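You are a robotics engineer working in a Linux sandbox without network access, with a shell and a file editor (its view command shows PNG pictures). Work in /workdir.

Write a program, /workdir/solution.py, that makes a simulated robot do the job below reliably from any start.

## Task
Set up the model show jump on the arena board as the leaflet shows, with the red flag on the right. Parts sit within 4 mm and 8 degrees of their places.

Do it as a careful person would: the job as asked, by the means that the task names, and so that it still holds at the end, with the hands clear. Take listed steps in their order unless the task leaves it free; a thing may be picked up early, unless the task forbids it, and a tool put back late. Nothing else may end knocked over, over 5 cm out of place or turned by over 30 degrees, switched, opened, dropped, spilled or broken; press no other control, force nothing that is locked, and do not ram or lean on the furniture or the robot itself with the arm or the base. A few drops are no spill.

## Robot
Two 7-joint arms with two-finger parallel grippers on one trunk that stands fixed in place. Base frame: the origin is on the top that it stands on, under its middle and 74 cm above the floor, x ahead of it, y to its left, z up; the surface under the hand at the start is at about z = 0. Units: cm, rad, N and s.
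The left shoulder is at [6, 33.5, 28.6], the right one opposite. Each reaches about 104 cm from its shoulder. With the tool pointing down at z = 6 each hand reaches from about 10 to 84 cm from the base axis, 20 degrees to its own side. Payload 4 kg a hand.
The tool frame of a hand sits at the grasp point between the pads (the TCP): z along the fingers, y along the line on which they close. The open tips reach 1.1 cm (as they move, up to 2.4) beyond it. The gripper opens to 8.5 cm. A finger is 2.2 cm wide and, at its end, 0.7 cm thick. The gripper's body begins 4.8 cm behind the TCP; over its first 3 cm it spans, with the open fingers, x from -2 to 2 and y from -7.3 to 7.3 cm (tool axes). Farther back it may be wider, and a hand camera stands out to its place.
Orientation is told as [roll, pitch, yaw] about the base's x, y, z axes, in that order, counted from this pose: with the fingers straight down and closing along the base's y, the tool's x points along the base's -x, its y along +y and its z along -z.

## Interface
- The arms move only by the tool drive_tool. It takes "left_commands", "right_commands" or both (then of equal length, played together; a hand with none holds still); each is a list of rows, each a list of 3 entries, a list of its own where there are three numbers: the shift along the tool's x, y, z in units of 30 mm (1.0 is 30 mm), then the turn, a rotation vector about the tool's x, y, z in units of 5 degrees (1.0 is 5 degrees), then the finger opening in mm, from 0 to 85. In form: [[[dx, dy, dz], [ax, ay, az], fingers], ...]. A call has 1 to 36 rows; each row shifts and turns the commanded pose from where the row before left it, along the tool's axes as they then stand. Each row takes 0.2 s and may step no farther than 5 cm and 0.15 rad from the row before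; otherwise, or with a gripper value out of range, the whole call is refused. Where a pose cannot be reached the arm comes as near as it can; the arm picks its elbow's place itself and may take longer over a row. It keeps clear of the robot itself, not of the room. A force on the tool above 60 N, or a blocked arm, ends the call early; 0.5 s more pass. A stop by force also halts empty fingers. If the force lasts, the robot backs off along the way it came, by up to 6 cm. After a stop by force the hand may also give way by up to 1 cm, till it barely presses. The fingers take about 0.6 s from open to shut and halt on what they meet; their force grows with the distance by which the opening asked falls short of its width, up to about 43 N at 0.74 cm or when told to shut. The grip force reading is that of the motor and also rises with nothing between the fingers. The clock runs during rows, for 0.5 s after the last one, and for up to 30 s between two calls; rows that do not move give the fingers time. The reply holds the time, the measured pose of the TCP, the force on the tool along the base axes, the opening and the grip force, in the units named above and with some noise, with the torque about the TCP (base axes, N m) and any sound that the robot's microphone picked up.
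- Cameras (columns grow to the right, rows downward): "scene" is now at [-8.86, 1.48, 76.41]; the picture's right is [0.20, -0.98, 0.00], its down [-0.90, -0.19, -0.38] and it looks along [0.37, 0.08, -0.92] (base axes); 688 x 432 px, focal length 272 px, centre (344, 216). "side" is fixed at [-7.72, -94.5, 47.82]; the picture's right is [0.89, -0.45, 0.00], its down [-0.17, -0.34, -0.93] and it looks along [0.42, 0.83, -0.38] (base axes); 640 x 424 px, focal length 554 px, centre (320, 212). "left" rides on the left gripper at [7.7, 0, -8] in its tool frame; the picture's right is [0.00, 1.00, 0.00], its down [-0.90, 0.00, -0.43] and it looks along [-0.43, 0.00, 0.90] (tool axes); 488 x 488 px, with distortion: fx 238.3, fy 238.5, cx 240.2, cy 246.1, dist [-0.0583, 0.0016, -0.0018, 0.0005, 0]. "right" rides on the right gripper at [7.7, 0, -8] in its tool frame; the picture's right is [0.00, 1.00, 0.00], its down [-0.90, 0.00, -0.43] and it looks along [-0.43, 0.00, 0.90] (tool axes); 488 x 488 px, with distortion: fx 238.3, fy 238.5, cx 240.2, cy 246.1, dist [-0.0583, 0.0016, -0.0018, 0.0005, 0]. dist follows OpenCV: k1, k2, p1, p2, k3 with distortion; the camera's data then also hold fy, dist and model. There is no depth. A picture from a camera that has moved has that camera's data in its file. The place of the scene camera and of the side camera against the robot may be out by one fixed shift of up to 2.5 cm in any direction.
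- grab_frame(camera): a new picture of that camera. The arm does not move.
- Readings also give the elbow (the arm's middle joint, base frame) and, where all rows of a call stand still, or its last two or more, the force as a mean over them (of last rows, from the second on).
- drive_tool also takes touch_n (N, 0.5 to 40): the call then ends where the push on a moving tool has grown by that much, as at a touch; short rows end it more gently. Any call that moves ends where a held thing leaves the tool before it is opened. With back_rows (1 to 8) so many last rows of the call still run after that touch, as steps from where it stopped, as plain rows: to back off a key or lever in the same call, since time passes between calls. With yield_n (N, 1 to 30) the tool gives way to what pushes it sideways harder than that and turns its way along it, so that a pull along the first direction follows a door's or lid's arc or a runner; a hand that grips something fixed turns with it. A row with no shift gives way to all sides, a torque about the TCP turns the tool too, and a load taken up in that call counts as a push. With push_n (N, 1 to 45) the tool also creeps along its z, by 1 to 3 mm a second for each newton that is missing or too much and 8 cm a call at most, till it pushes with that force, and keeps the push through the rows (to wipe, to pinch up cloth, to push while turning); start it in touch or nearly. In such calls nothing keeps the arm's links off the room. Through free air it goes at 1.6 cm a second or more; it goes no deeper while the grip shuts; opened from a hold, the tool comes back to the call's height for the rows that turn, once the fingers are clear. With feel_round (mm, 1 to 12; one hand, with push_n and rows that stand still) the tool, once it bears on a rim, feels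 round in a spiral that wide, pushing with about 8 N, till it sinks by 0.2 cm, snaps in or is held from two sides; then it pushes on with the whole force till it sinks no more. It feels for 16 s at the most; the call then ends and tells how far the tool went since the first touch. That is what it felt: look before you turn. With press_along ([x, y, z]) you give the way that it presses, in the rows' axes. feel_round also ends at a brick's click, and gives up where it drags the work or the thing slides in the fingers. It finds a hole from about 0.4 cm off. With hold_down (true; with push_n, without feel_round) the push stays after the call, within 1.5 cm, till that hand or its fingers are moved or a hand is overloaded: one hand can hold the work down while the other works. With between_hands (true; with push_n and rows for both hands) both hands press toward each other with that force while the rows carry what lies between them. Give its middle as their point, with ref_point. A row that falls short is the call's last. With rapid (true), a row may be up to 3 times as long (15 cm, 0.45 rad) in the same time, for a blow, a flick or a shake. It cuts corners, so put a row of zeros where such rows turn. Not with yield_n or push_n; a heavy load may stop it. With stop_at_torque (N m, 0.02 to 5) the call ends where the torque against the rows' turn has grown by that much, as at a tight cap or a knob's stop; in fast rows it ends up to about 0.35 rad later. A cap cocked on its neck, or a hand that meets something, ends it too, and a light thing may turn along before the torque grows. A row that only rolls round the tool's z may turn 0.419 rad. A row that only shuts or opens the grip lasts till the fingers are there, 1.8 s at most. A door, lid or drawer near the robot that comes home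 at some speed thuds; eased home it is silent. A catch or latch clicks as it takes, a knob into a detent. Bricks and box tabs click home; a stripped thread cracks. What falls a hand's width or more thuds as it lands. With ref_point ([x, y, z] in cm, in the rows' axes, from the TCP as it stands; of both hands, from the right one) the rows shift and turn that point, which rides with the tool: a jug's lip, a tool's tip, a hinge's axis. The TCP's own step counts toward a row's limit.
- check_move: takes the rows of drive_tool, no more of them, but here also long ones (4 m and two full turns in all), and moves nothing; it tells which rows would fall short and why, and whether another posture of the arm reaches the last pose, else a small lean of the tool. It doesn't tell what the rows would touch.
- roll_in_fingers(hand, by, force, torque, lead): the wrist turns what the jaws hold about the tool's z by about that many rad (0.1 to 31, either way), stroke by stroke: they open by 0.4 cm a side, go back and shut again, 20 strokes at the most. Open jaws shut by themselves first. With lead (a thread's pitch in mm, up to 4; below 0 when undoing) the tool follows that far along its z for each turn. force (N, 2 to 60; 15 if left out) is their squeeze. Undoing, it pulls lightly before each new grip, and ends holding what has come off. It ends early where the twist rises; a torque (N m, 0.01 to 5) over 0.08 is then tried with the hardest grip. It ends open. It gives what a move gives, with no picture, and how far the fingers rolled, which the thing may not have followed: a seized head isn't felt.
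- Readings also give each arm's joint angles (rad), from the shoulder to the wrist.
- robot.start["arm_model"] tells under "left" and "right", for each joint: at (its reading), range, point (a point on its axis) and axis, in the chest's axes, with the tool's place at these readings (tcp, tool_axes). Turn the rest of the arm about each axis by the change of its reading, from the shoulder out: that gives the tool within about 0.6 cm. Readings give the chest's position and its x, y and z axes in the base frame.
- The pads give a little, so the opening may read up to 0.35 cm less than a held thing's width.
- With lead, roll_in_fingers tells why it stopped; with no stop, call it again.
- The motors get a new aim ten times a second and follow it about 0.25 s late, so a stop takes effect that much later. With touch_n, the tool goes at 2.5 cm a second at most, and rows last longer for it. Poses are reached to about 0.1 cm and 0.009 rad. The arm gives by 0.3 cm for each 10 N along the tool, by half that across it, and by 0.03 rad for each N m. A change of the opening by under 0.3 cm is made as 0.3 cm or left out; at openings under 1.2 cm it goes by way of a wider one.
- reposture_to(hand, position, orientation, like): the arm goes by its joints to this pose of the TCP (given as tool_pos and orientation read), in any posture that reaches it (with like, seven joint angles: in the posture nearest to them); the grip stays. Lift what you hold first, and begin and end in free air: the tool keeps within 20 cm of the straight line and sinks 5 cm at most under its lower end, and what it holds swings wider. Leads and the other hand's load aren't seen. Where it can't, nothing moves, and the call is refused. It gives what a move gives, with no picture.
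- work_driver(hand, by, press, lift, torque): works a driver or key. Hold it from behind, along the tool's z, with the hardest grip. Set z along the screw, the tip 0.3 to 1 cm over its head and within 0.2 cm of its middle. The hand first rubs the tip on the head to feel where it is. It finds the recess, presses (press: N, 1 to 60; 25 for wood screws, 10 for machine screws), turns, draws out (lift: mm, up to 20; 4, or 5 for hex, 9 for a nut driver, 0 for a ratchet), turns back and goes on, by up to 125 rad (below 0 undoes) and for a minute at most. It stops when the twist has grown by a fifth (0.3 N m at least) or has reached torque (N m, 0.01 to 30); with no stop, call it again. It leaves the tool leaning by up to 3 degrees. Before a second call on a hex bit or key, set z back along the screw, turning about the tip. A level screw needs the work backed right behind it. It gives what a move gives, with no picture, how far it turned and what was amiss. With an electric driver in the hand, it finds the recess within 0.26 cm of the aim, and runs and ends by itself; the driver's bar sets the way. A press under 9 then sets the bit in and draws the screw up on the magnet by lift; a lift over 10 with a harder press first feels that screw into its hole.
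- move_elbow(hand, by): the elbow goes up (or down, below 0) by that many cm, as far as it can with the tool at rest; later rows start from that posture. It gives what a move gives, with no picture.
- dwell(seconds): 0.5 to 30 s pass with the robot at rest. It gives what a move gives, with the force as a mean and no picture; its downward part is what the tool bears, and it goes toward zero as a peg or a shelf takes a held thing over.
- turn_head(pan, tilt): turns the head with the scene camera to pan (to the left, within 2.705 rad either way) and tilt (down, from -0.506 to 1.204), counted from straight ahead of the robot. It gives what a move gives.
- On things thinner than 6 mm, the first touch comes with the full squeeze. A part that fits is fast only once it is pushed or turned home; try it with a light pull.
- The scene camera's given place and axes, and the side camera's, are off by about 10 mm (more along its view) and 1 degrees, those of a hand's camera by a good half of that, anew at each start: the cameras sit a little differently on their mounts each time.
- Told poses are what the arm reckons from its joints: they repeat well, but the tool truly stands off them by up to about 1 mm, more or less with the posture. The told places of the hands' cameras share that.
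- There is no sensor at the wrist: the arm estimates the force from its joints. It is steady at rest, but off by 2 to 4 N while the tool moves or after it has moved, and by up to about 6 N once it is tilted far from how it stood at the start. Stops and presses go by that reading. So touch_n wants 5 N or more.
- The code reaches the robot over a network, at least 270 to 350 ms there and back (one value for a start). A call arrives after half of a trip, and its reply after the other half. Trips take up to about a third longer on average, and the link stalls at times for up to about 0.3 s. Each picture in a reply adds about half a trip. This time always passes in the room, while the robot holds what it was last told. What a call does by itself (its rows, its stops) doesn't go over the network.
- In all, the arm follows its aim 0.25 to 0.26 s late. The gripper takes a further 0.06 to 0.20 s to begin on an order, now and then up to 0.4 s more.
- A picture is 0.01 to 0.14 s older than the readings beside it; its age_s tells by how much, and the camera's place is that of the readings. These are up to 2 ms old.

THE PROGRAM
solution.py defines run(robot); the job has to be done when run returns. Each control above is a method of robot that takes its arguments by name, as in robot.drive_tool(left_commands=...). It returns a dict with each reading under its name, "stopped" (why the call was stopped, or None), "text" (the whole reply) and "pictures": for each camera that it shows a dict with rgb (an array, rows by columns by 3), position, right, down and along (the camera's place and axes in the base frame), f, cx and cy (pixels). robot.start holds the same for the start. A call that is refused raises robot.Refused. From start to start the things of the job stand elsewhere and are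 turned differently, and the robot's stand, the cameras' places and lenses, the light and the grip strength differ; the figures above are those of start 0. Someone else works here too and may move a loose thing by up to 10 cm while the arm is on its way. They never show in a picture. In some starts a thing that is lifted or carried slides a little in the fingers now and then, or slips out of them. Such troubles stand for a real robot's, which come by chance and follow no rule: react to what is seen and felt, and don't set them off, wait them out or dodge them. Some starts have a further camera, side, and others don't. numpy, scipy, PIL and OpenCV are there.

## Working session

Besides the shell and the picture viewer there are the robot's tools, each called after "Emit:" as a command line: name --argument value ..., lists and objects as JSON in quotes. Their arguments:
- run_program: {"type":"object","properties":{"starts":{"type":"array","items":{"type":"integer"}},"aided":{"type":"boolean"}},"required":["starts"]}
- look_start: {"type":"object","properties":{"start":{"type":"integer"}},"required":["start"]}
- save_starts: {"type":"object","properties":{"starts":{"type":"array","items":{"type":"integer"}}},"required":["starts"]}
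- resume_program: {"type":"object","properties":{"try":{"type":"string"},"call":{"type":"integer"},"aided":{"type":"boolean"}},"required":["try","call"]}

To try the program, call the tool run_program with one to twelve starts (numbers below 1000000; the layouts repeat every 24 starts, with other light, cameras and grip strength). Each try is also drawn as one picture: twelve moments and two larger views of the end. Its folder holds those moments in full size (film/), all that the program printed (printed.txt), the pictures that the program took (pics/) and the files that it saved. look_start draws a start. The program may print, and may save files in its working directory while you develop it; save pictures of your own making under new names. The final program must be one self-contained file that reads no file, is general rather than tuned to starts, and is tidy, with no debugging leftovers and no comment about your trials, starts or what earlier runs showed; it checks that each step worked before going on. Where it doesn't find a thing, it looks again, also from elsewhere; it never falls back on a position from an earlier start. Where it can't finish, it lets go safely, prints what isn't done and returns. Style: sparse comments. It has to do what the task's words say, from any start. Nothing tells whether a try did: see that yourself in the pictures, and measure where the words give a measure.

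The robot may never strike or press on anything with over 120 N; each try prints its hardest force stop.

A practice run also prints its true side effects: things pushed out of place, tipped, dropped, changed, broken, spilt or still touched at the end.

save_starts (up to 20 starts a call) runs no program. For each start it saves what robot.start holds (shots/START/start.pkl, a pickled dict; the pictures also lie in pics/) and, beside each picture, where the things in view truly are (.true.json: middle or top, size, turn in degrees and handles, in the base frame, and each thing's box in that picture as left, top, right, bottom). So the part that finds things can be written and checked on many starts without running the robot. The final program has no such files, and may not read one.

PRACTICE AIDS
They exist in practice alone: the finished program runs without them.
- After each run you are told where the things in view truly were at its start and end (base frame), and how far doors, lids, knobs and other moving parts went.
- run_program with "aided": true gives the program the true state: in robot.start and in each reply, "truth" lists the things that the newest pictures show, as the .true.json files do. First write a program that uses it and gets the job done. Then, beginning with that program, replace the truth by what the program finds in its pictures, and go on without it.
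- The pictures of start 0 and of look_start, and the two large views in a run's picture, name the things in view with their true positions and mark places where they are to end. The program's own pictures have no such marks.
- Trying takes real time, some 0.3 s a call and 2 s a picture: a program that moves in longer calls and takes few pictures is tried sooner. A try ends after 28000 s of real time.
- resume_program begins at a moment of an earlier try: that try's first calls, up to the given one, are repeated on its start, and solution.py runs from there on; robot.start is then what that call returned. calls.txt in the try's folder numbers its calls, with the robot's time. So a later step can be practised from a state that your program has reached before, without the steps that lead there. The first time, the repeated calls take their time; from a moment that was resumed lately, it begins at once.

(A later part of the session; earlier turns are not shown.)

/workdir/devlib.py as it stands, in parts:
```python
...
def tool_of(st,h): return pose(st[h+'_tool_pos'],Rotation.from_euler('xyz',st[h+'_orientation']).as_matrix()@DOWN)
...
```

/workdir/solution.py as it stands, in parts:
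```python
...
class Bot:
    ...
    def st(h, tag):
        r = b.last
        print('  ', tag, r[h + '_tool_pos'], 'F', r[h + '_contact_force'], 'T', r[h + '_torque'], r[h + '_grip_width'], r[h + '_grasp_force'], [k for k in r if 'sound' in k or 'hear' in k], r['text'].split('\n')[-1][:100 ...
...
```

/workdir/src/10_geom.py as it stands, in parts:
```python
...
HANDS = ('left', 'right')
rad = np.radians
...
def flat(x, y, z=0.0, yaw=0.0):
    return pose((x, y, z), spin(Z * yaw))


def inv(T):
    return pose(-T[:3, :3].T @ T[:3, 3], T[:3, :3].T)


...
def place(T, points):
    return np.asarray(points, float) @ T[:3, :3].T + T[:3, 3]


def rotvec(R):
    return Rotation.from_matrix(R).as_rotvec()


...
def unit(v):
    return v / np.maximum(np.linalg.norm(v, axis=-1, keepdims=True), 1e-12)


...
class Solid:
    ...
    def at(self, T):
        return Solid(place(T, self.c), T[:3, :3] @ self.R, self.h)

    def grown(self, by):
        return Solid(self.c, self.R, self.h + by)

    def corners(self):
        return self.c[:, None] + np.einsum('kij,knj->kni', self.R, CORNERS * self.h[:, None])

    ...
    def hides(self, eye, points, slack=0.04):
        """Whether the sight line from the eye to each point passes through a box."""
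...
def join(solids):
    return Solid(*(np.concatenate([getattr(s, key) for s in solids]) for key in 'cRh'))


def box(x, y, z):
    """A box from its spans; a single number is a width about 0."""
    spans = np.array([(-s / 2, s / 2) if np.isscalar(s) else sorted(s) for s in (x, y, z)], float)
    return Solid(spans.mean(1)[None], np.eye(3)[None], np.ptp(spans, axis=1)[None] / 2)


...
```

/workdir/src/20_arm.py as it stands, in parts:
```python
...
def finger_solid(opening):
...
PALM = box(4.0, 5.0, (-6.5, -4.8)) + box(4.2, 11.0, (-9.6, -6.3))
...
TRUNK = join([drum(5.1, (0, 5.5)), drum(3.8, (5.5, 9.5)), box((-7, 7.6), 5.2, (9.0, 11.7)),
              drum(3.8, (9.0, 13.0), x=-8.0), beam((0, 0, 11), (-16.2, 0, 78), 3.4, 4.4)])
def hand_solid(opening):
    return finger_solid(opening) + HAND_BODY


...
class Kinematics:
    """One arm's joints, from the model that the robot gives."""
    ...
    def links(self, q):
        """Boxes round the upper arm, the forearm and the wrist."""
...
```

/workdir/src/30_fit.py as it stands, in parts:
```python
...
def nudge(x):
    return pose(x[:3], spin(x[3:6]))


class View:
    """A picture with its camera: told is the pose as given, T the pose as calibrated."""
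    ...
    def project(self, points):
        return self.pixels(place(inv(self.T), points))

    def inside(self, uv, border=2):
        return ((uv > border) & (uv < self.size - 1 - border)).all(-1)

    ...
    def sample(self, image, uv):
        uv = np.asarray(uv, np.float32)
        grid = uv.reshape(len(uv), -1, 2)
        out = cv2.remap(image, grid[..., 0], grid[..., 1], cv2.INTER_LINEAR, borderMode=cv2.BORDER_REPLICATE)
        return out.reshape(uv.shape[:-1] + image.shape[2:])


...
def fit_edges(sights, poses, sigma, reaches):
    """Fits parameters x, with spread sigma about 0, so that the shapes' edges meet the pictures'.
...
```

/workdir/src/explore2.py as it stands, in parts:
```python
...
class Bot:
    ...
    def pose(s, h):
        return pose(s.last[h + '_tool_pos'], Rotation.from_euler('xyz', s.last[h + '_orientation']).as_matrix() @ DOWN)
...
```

View /workdir/v/a.png

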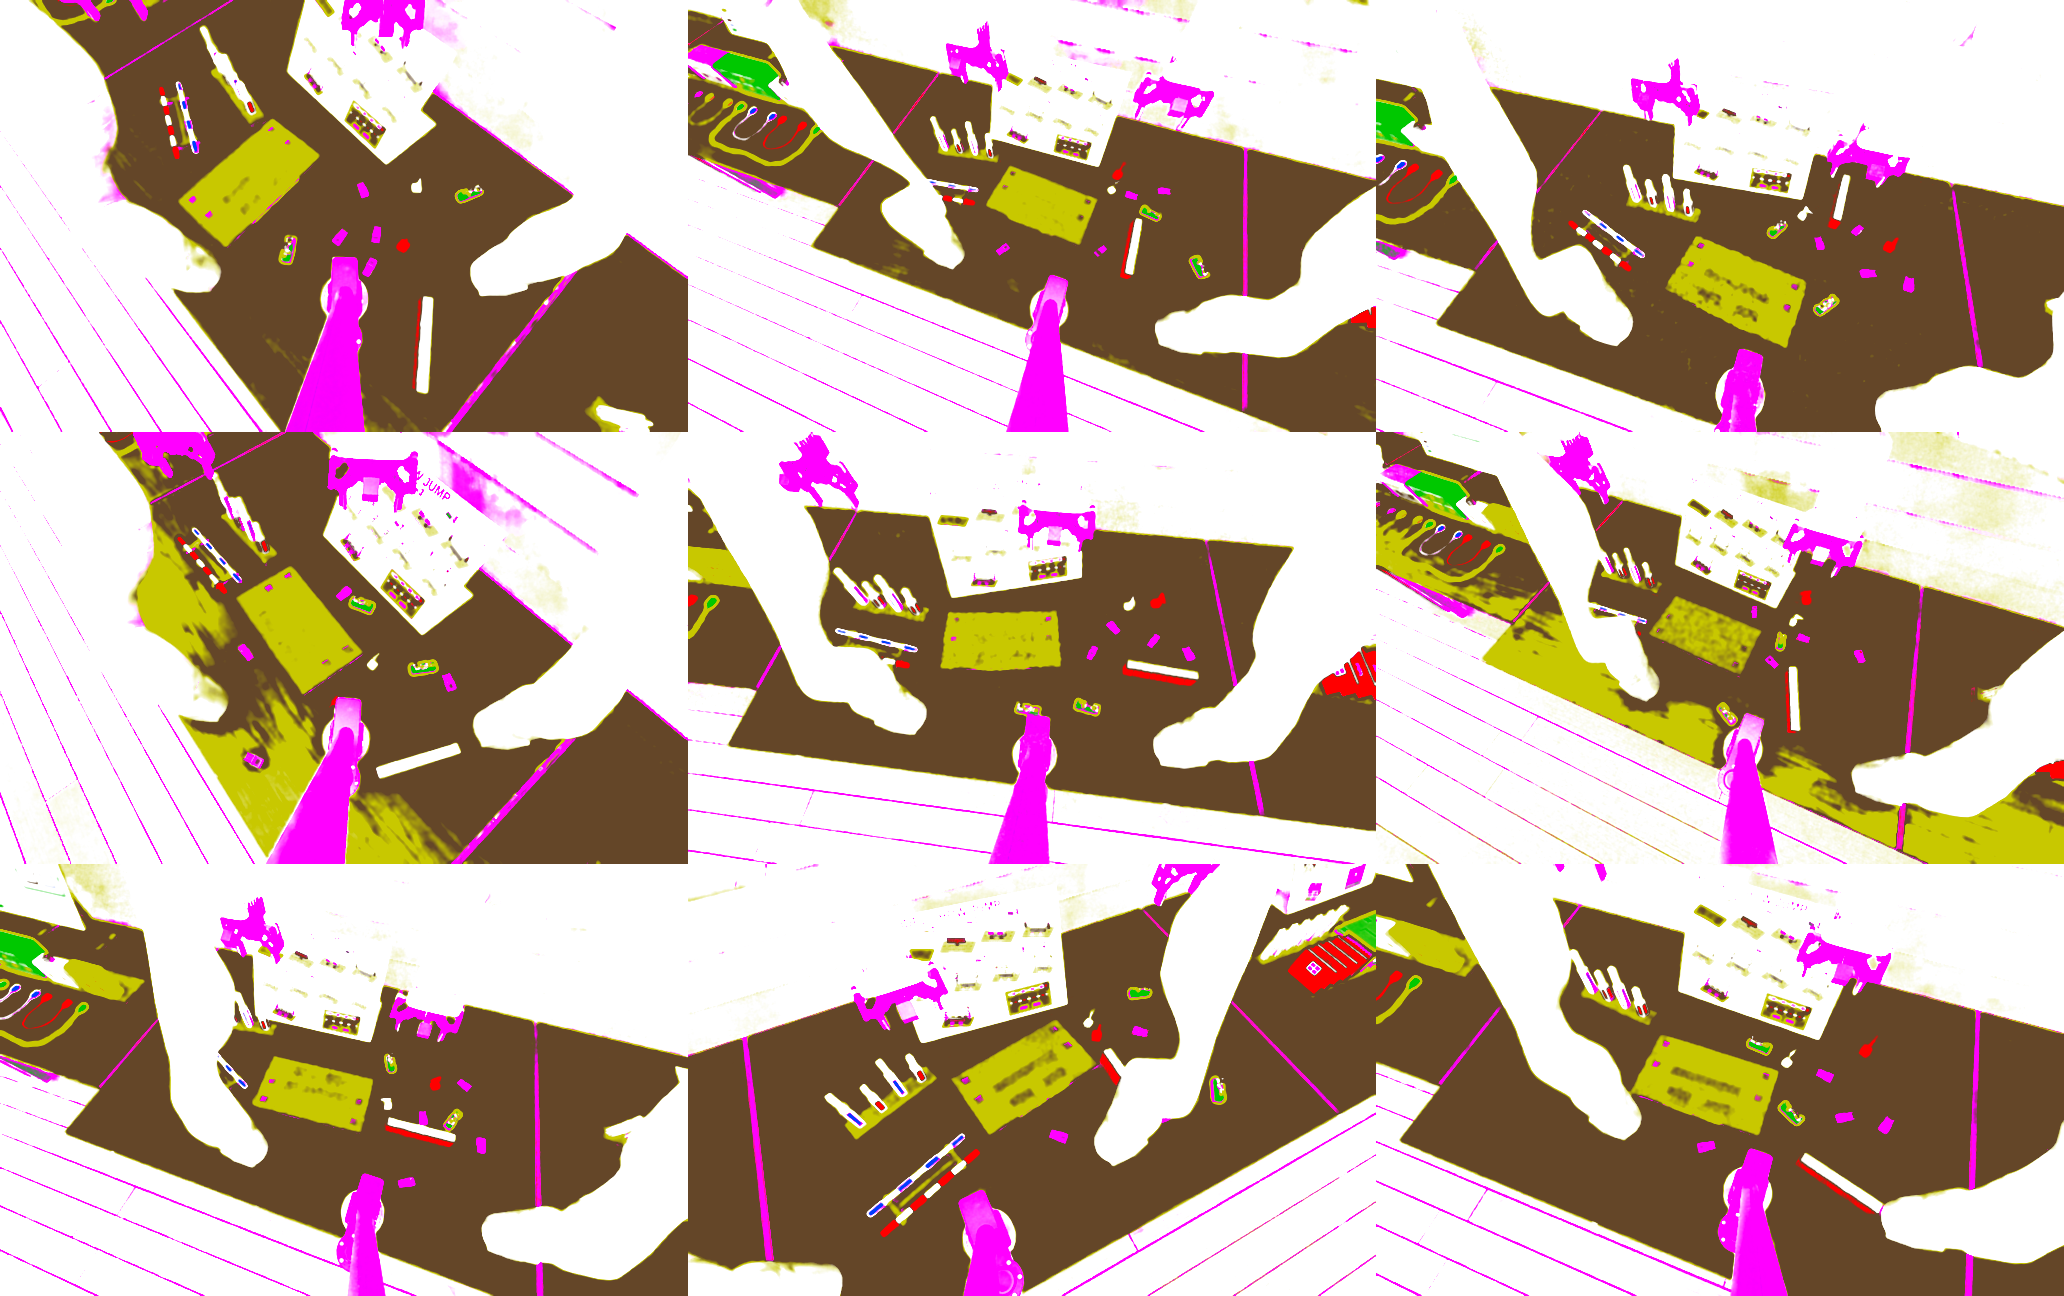

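View /workdir/v/b.png

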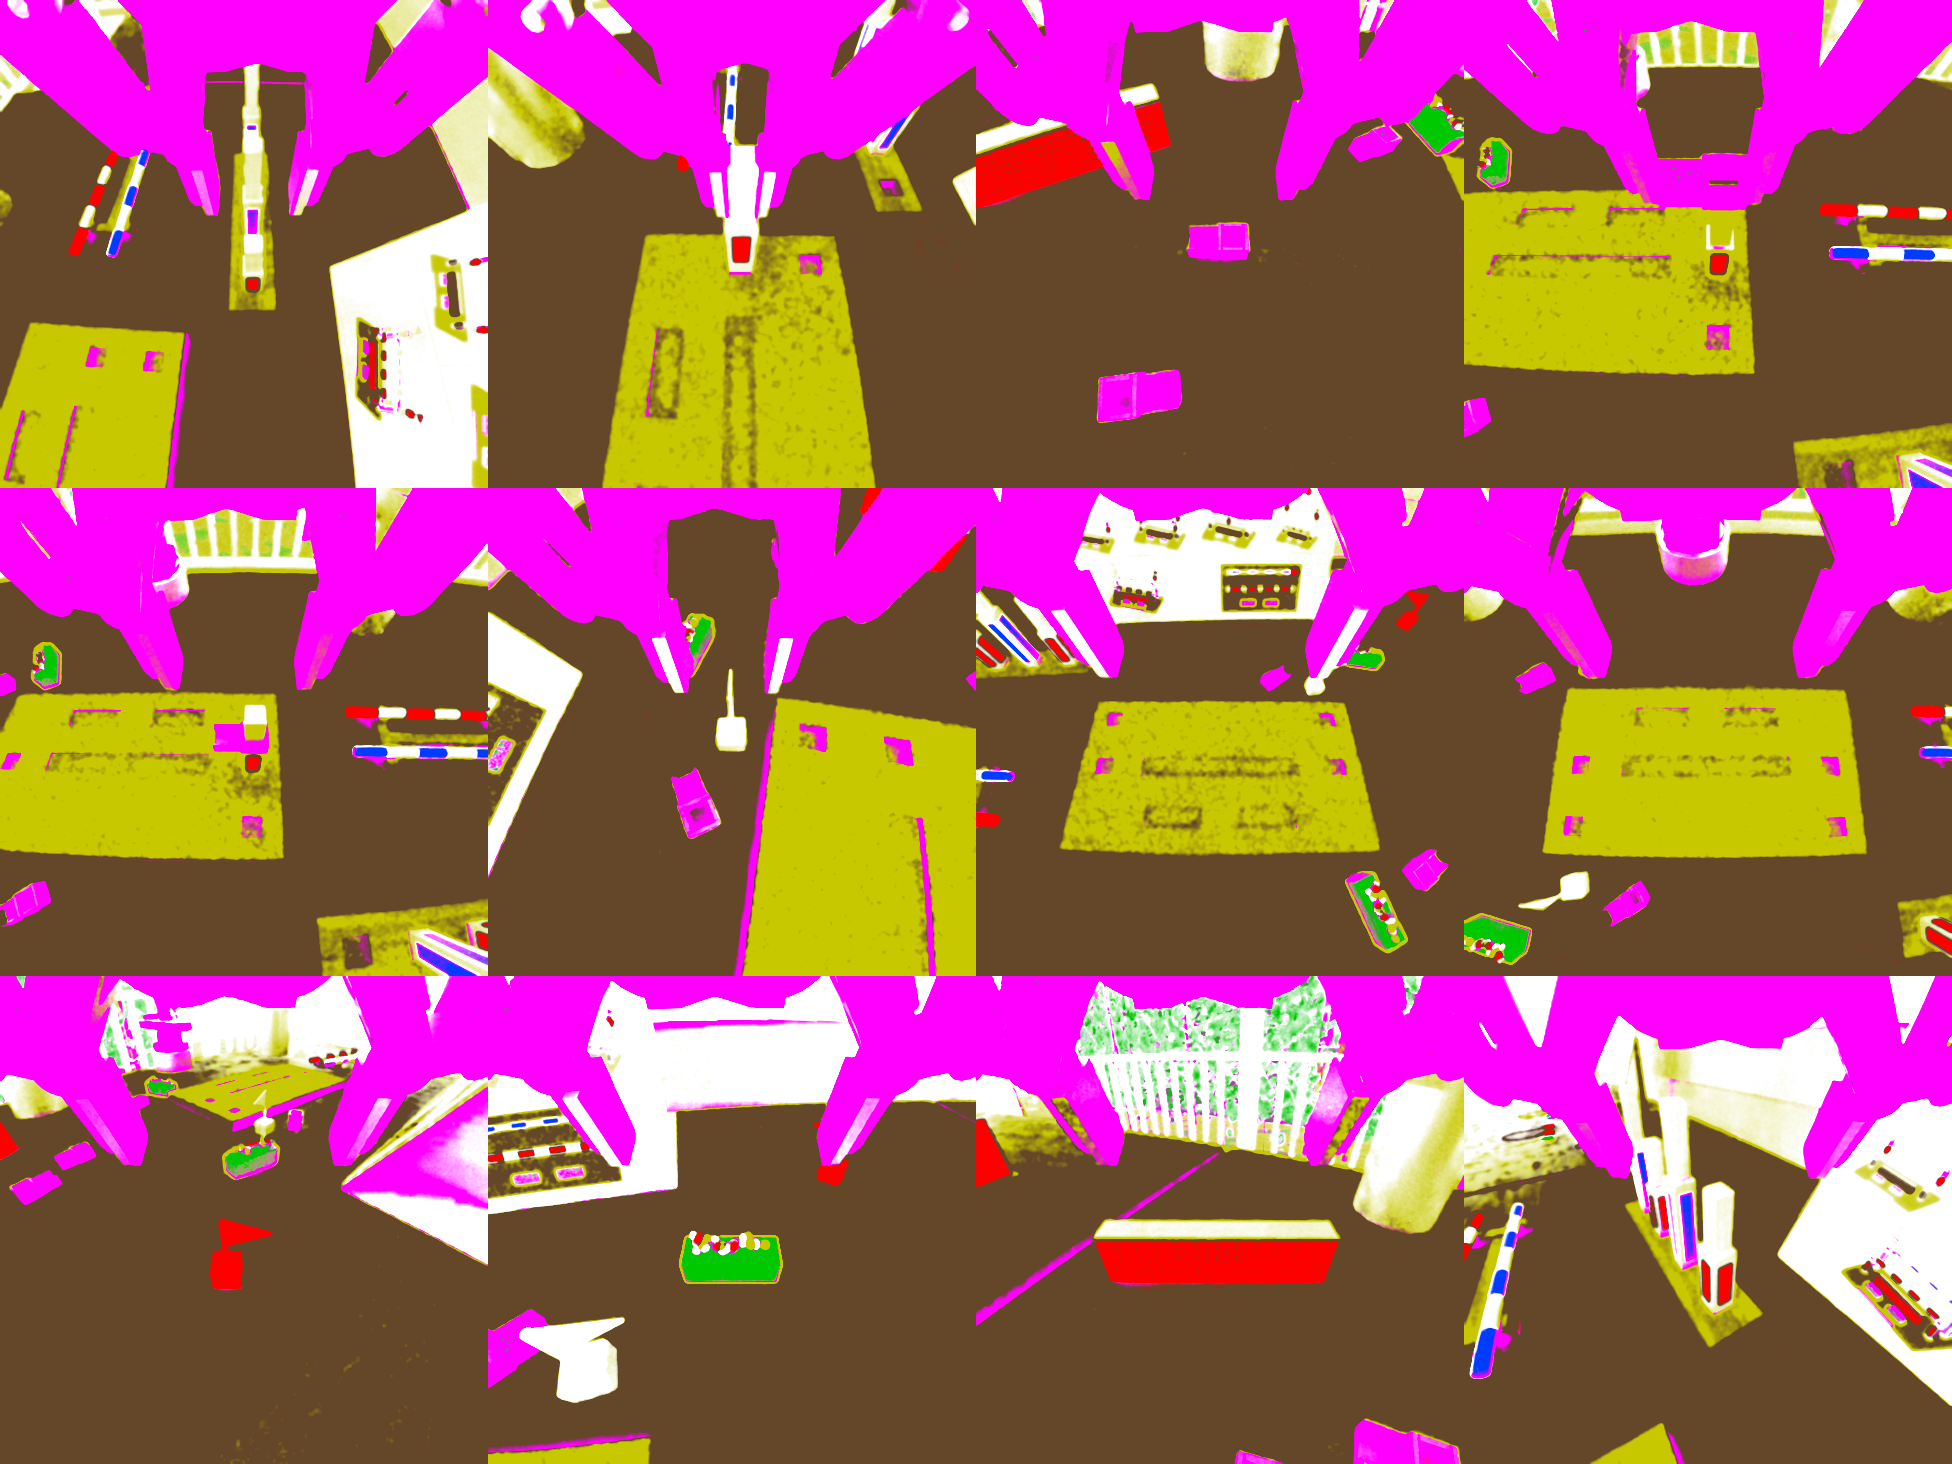

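```bash
cd /workdir && cat shots/3/pics/*scene*.true.json | head -c 900; echo; ls shots/3/pics; cat > truthlib.py <<'E'
from devlib import *
from scipy.optimize import least_squares
def kind_of(n):
    return {'arena board':BOARD,'short standard':STANDARD['short'],'tall standard':STANDARD['tall'],'jump cup':CUP,'red striped pole':POLE['short'],'blue striped pole':POLE['tall'],'brick wall':WALL,'flower planter':PLANTER,'white flag':FLAG[-1],'red flag':FLAG[1]}.get(n)
def true_pose(t):
    k=kind_of(t['name'])
    return flat(*t['centre'],rad(t['yaw']))@pose(-k.middle)
def robot_solids(st,kin,cam):
    out=[TRUNK]
    for h in HANDS:
        T=tool_of(st,h); w=st[h+'_grip_width']
        out+=[kin[h].base]
        out+=[(finger_solid(w)+PALM).at(T)] if h==cam else [hand_solid(w).at(T),kin[h].links(np.array(st[h+'_joint angles']))]
    return join(out)
def kin_of(d):
    chest=pose(d['chest position'],np.array(d['chest axes']).T)
    return {h:Kinematics(d['arm_model'][h],chest) for h in HANDS}
def load_start(s):
    d=pickle.load(open(f'/workdir/shots/{s}/start.pkl','rb')); tr={}
    for c in ('scene','left','right','side'):
        f=glob.glob(f'/workdir/shots/{s}/pics/*{c}*.true.json')
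        j=json.load(open(f[0])); tr[c]=j if isinstance(j,list) else j.get('things',j)
    return d,tr
E
python3 -c "
from truthlib import *
d,tr=load_start(3); print(type(tr['scene']), tr['scene'][0] if isinstance(tr['scene'],list) else tr['scene'].keys())"
```

```text
{"time_s": 0.0, "things": [{"name": "arena board", "centre": [26.4, 14.3, 0.9], "size": [33.0, 18.0, 1.8], "yaw": -13.0, "tilt": 0, "foot_top_z": [0.0, 1.8], "box": [251, 138, 373, 277]}, {"name": "short standard", "centre": [37.0, 46.0, 6.6], "size": [2.0, 2.0, 12.2], "yaw": -92.0, "tilt": 0, "foot_top_z": [0.5, 12.7], "box": [187, 116, 212, 149]}, {"name": "jump cup", "centre": [26.9, -5.0, 0.8], "size": [4.3, 2.2, 1.6], "yaw": 139.0, "tilt": 0, "foot_top_z": [0.0, 1.6], "box": [383, 205, 402, 222]}, {"name": "short standard", "centre": [36.5, 34.8, 6.6], "size": [2.0, 2.0, 12.2], "yaw": -92.0, "tilt": 0, "foot_top_z": [0.5, 12.7], "box": [232, 125, 253, 157]}, {"name": "jump cup", "centre": [56.1, -17.0, 0.8], "size": [4.3, 2.2, 1.6], "yaw": -92.0, "tilt": 0, "foot_top_z": [0.0, 1.6], "box": [439, 121, 457, 133]}, {"name": "red striped pole", "centre": [24.1, 48.2, 1.8], "size": [24.5
000_left.json
000_left.png
000_left.true.json
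000_right.json
000_right.png
000_right.true.json
000_scene.json
000_scene.png
000_scene.true.json
000_side.json
000_side.png
000_side.true.json
<class 'list'> {'name': 'arena board', 'centre': [26.4, 14.3, 0.9], 'size': [33.0, 18.0, 1.8], 'yaw': -13.0, 'tilt': 0, 'foot_top_z': [0.0, 1.8], 'box': [251, 138, 373, 277]}
```

```bash
cd /workdir && cat > c3.py <<'E'
from truthlib import *
out={}; S={}
for s in range(24):
    d,tr=load_start(s); kin=kin_of(d)
    for c in ('scene','left','right'):
        v=View(d['pictures'][c]); ts=[t for t in tr[c] if kind_of(t['name'])]
        good=[t for t in ts if min(t['box'][:2])>1 and t['box'][2]<v.size[0]-2 and t['box'][3]<v.size[1]-2]
        sg=np.array([2,2,2,.02,.02,.02]) if c=='scene' else np.array([.5,.5,.5,.01,.01,.01])
        def res(x):
            v.T=v.told@nudge(x*sg); r=[x]
            for t in good:
                uv=v.project(box(*t['size']).at(flat(*t['centre'],rad(t['yaw']))).corners()[0])
                r.append(np.r_[uv.min(0),uv.max(0)]-t['box'])
            return np.concatenate(r)
        x=least_squares(res,np.zeros(6),loss='soft_l1').x; res(x); T0=v.T.copy()
        rob=robot_solids(d,kin,c).grown(0.5)
        ps=[(kind_of(t['name']),true_pose(t)) for t in ts]
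        if len(good)<2: continue
        r=fit_edges([(v,k.shape,rob) for k,T in ps],lambda x:[inv(T0@nudge(x))@T for k,T in ps],sg/2,[3,2,1.5])
        v.T=T0@nudge(r.x); out[s,c]=inv(v.told)@v.T
        log=np.log(cv2.GaussianBlur(v.rgb,(0,0),0.7)+4); u,w,l=log[...,0]-log[...,1],log[...,2]-log[...,1],log[...,1]
        wood=(u>0.08)&(u<0.42)&(w<-0.2)&(l>4); u=u-np.median(u[wood]); w=w-np.median(w[wood])
        near=[cv2.blur(cv2.blur(a.astype(np.float32),(61,61)),(61,61)) for a in (l*wood,wood)]
        l=l-(near[0]+0.02*np.median(l[wood]))/(near[1]+0.02)
        F=np.dstack([u,w,l]).astype(np.float32)
        allb=join([rob]+[k.solid.at(T).grown(-0.03) if 'pole' not in k.name else k.shape.solid.at(T).grown(-.03) for k,T in ps])
        for k,T in ps:
            P=place(T,k.points); A=k.areas@T[:3,:3].T; cs=(unit(A)*unit(v.eye-P)).sum(1)
            uv=v.project(P); ok=(cs>0.2)&v.inside(uv)&(P[:,2]>0.05)
            if not ok.any(): continue
            ok[ok]=~allb.hides(v.eye,P[ok]+0.1*unit(A[ok]))
            if not ok.any(): continue
            f=v.sample(F,uv[ok])
            for col in set(k.colours[ok]):
                m=k.colours[ok]==col
                S.setdefault((k.name,COLOURS[col],c=='scene'),[]).append(np.c_[f[m],cs[ok][m]])
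pickle.dump(out,open('startmounts.pkl','wb')); pickle.dump(S,open('samples.pkl','wb'))
for key in sorted(S):
    a=np.vstack(S[key]); a=a[np.random.rand(len(a))<a[:,3]]
    print('%-15s %-7s %d n=%5d'%(key+(len(a),)),*[ '%s %s'%(n,np.percentile(x,[10,50,90]).round(2)) for n,x in (('u',a[:,0]),('v',a[:,1]),('l',a[:,2]))])
m=np.array([np.r_[M[:3,3],np.degrees(rotvec(M[:3,:3]))] for (s,c),M in out.items() if c=='scene']); print(m.std(0),np.abs(m).max(0))
E
python3 c3.py
```

```text
Traceback (most recent call last):
  File "/workdir/c3.py", line 7, in <module>
    good=[t for t in ts if min(t['box'][:2])>1 and t['box'][2]<v.size[0]-2 and t['box'][3]<v.size[1]-2]
                               ~^^^^^^^
KeyError: 'box'
```

```bash
cd /workdir && sed -i "s/good=\[t for t in ts if min/good=[t for t in ts if 'box' in t and min/" c3.py && python3 c3.py
```

```text
blue pole       blue    0 n=  325 u [-0.52 -0.44 -0.12] v [0.31 0.79 0.89] l [-0.57 -0.18  0.  ]
blue pole       blue    1 n=  225 u [-0.46 -0.35 -0.27] v [0.69 0.81 0.9 ] l [-0.41 -0.26 -0.14]
blue pole       white   0 n=  237 u [-0.23 -0.19 -0.12] v [0.25 0.33 0.39] l [0.18 0.44 0.58]
blue pole       white   1 n=  170 u [-0.23 -0.2  -0.18] v [0.34 0.38 0.42] l [0.35 0.51 0.61]
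board           black   0 n=  435 u [-0.06 -0.03  0.01] v [-0.11  0.01  0.07] l [-1.07 -0.6   0.05]
board           black   1 n=  329 u [-0.06 -0.04  0.  ] v [-0.07  0.02  0.08] l [-0.75 -0.47 -0.23]
board           board   0 n= 7068 u [-0.08 -0.06 -0.04] v [0.02 0.05 0.09] l [-0.11  0.07  0.14]
board           board   1 n= 5504 u [-0.08 -0.08 -0.06] v [0.07 0.1  0.12] l [-0.08  0.07  0.12]
cup             black   0 n= 2686 u [-0.18 -0.1   0.01] v [0.01 0.22 0.33] l [-1.19 -0.73 -0.48]
cup             black   1 n= 3114 u [-0.15 -0.03  0.04] v [-0.02  0.14  0.33] l [-1.17 -0.79 -0.48]
planter         green   0 n= 1569 u [-0.52 -0.35 -0.06] v [-0.14 -0.04  0.1 ] l [-0.89 -0.58 -0.31]
planter         green   1 n= 1801 u [-0.56 -0.35 -0.12] v [-0.16 -0.04  0.06] l [-0.87 -0.64 -0.45]
red flag        red     0 n=  748 u [0.33 0.74 0.92] v [-0.07  0.17  0.3 ] l [-1.07 -0.81 -0.43]
red flag        red     1 n=  827 u [0.38 0.7  0.95] v [-0.1   0.08  0.31] l [-1.13 -0.82 -0.49]
red pole        red     0 n=  231 u [0.18 0.52 0.77] v [0.03 0.29 0.33] l [-0.96 -0.46 -0.26]
red pole        red     1 n=  208 u [0.31 0.52 0.62] v [0.17 0.31 0.36] l [-0.69 -0.51 -0.31]
red pole        white   0 n=  180 u [-0.21 -0.18 -0.05] v [0.08 0.33 0.38] l [-0.14  0.37  0.52]
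red pole        white   1 n=  117 u [-0.22 -0.2  -0.15] v [0.35 0.38 0.41] l [0.37 0.5  0.63]
short standard  red     0 n=  333 u [-0.02  0.35  0.68] v [0.06 0.16 0.25] l [-0.97 -0.59 -0.01]
short standard  red     1 n=  493 u [-0.    0.23  0.48] v [0.15 0.26 0.33] l [-0.82 -0.47 -0.12]
short standard  white   0 n= 1763 u [-0.18 -0.13 -0.03] v [0.05 0.25 0.32] l [-0.18  0.16  0.42]
short standard  white   1 n= 2554 u [-0.19 -0.12 -0.04] v [0.11 0.32 0.37] l [-0.08  0.21  0.44]
tall standard   blue    0 n=  574 u [-0.37 -0.22 -0.13] v [0.33 0.6  0.8 ] l [-0.87 -0.5  -0.14]
tall standard   blue    1 n=  768 u [-0.34 -0.24 -0.12] v [0.36 0.6  0.78] l [-0.76 -0.36 -0.13]
tall standard   white   0 n= 2066 u [-0.19 -0.15 -0.06] v [0.1  0.28 0.36] l [-0.22  0.12  0.41]
tall standard   white   1 n= 2786 u [-0.2  -0.17 -0.08] v [0.14 0.34 0.44] l [-0.09  0.22  0.45]
wall            red     0 n=  294 u [0.12 0.29 0.41] v [-0.06  0.1   0.17] l [-0.77 -0.51 -0.26]
wall            red     1 n=  577 u [0.06 0.23 0.33] v [0.04 0.18 0.25] l [-0.67 -0.47 -0.13]
wall            white   0 n=  593 u [-0.22 -0.19 -0.17] v [0.26 0.31 0.39] l [0.31 0.46 0.61]
wall            white   1 n= 1121 u [-0.19 -0.18 -0.16] v [0.29 0.32 0.34] l [0.38 0.47 0.53]
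white flag      white   0 n=  809 u [-0.2  -0.18 -0.08] v [0.17 0.3  0.35] l [-0.02  0.35  0.5 ]
white flag      white   1 n=  849 u [-0.21 -0.17 -0.1 ] v [0.23 0.33 0.38] l [0.02 0.39 0.55]
[0.885 0.946 1.045 0.659 0.648 0.536] [2.155 1.837 3.108 1.722 1.548 1.1  ]
```

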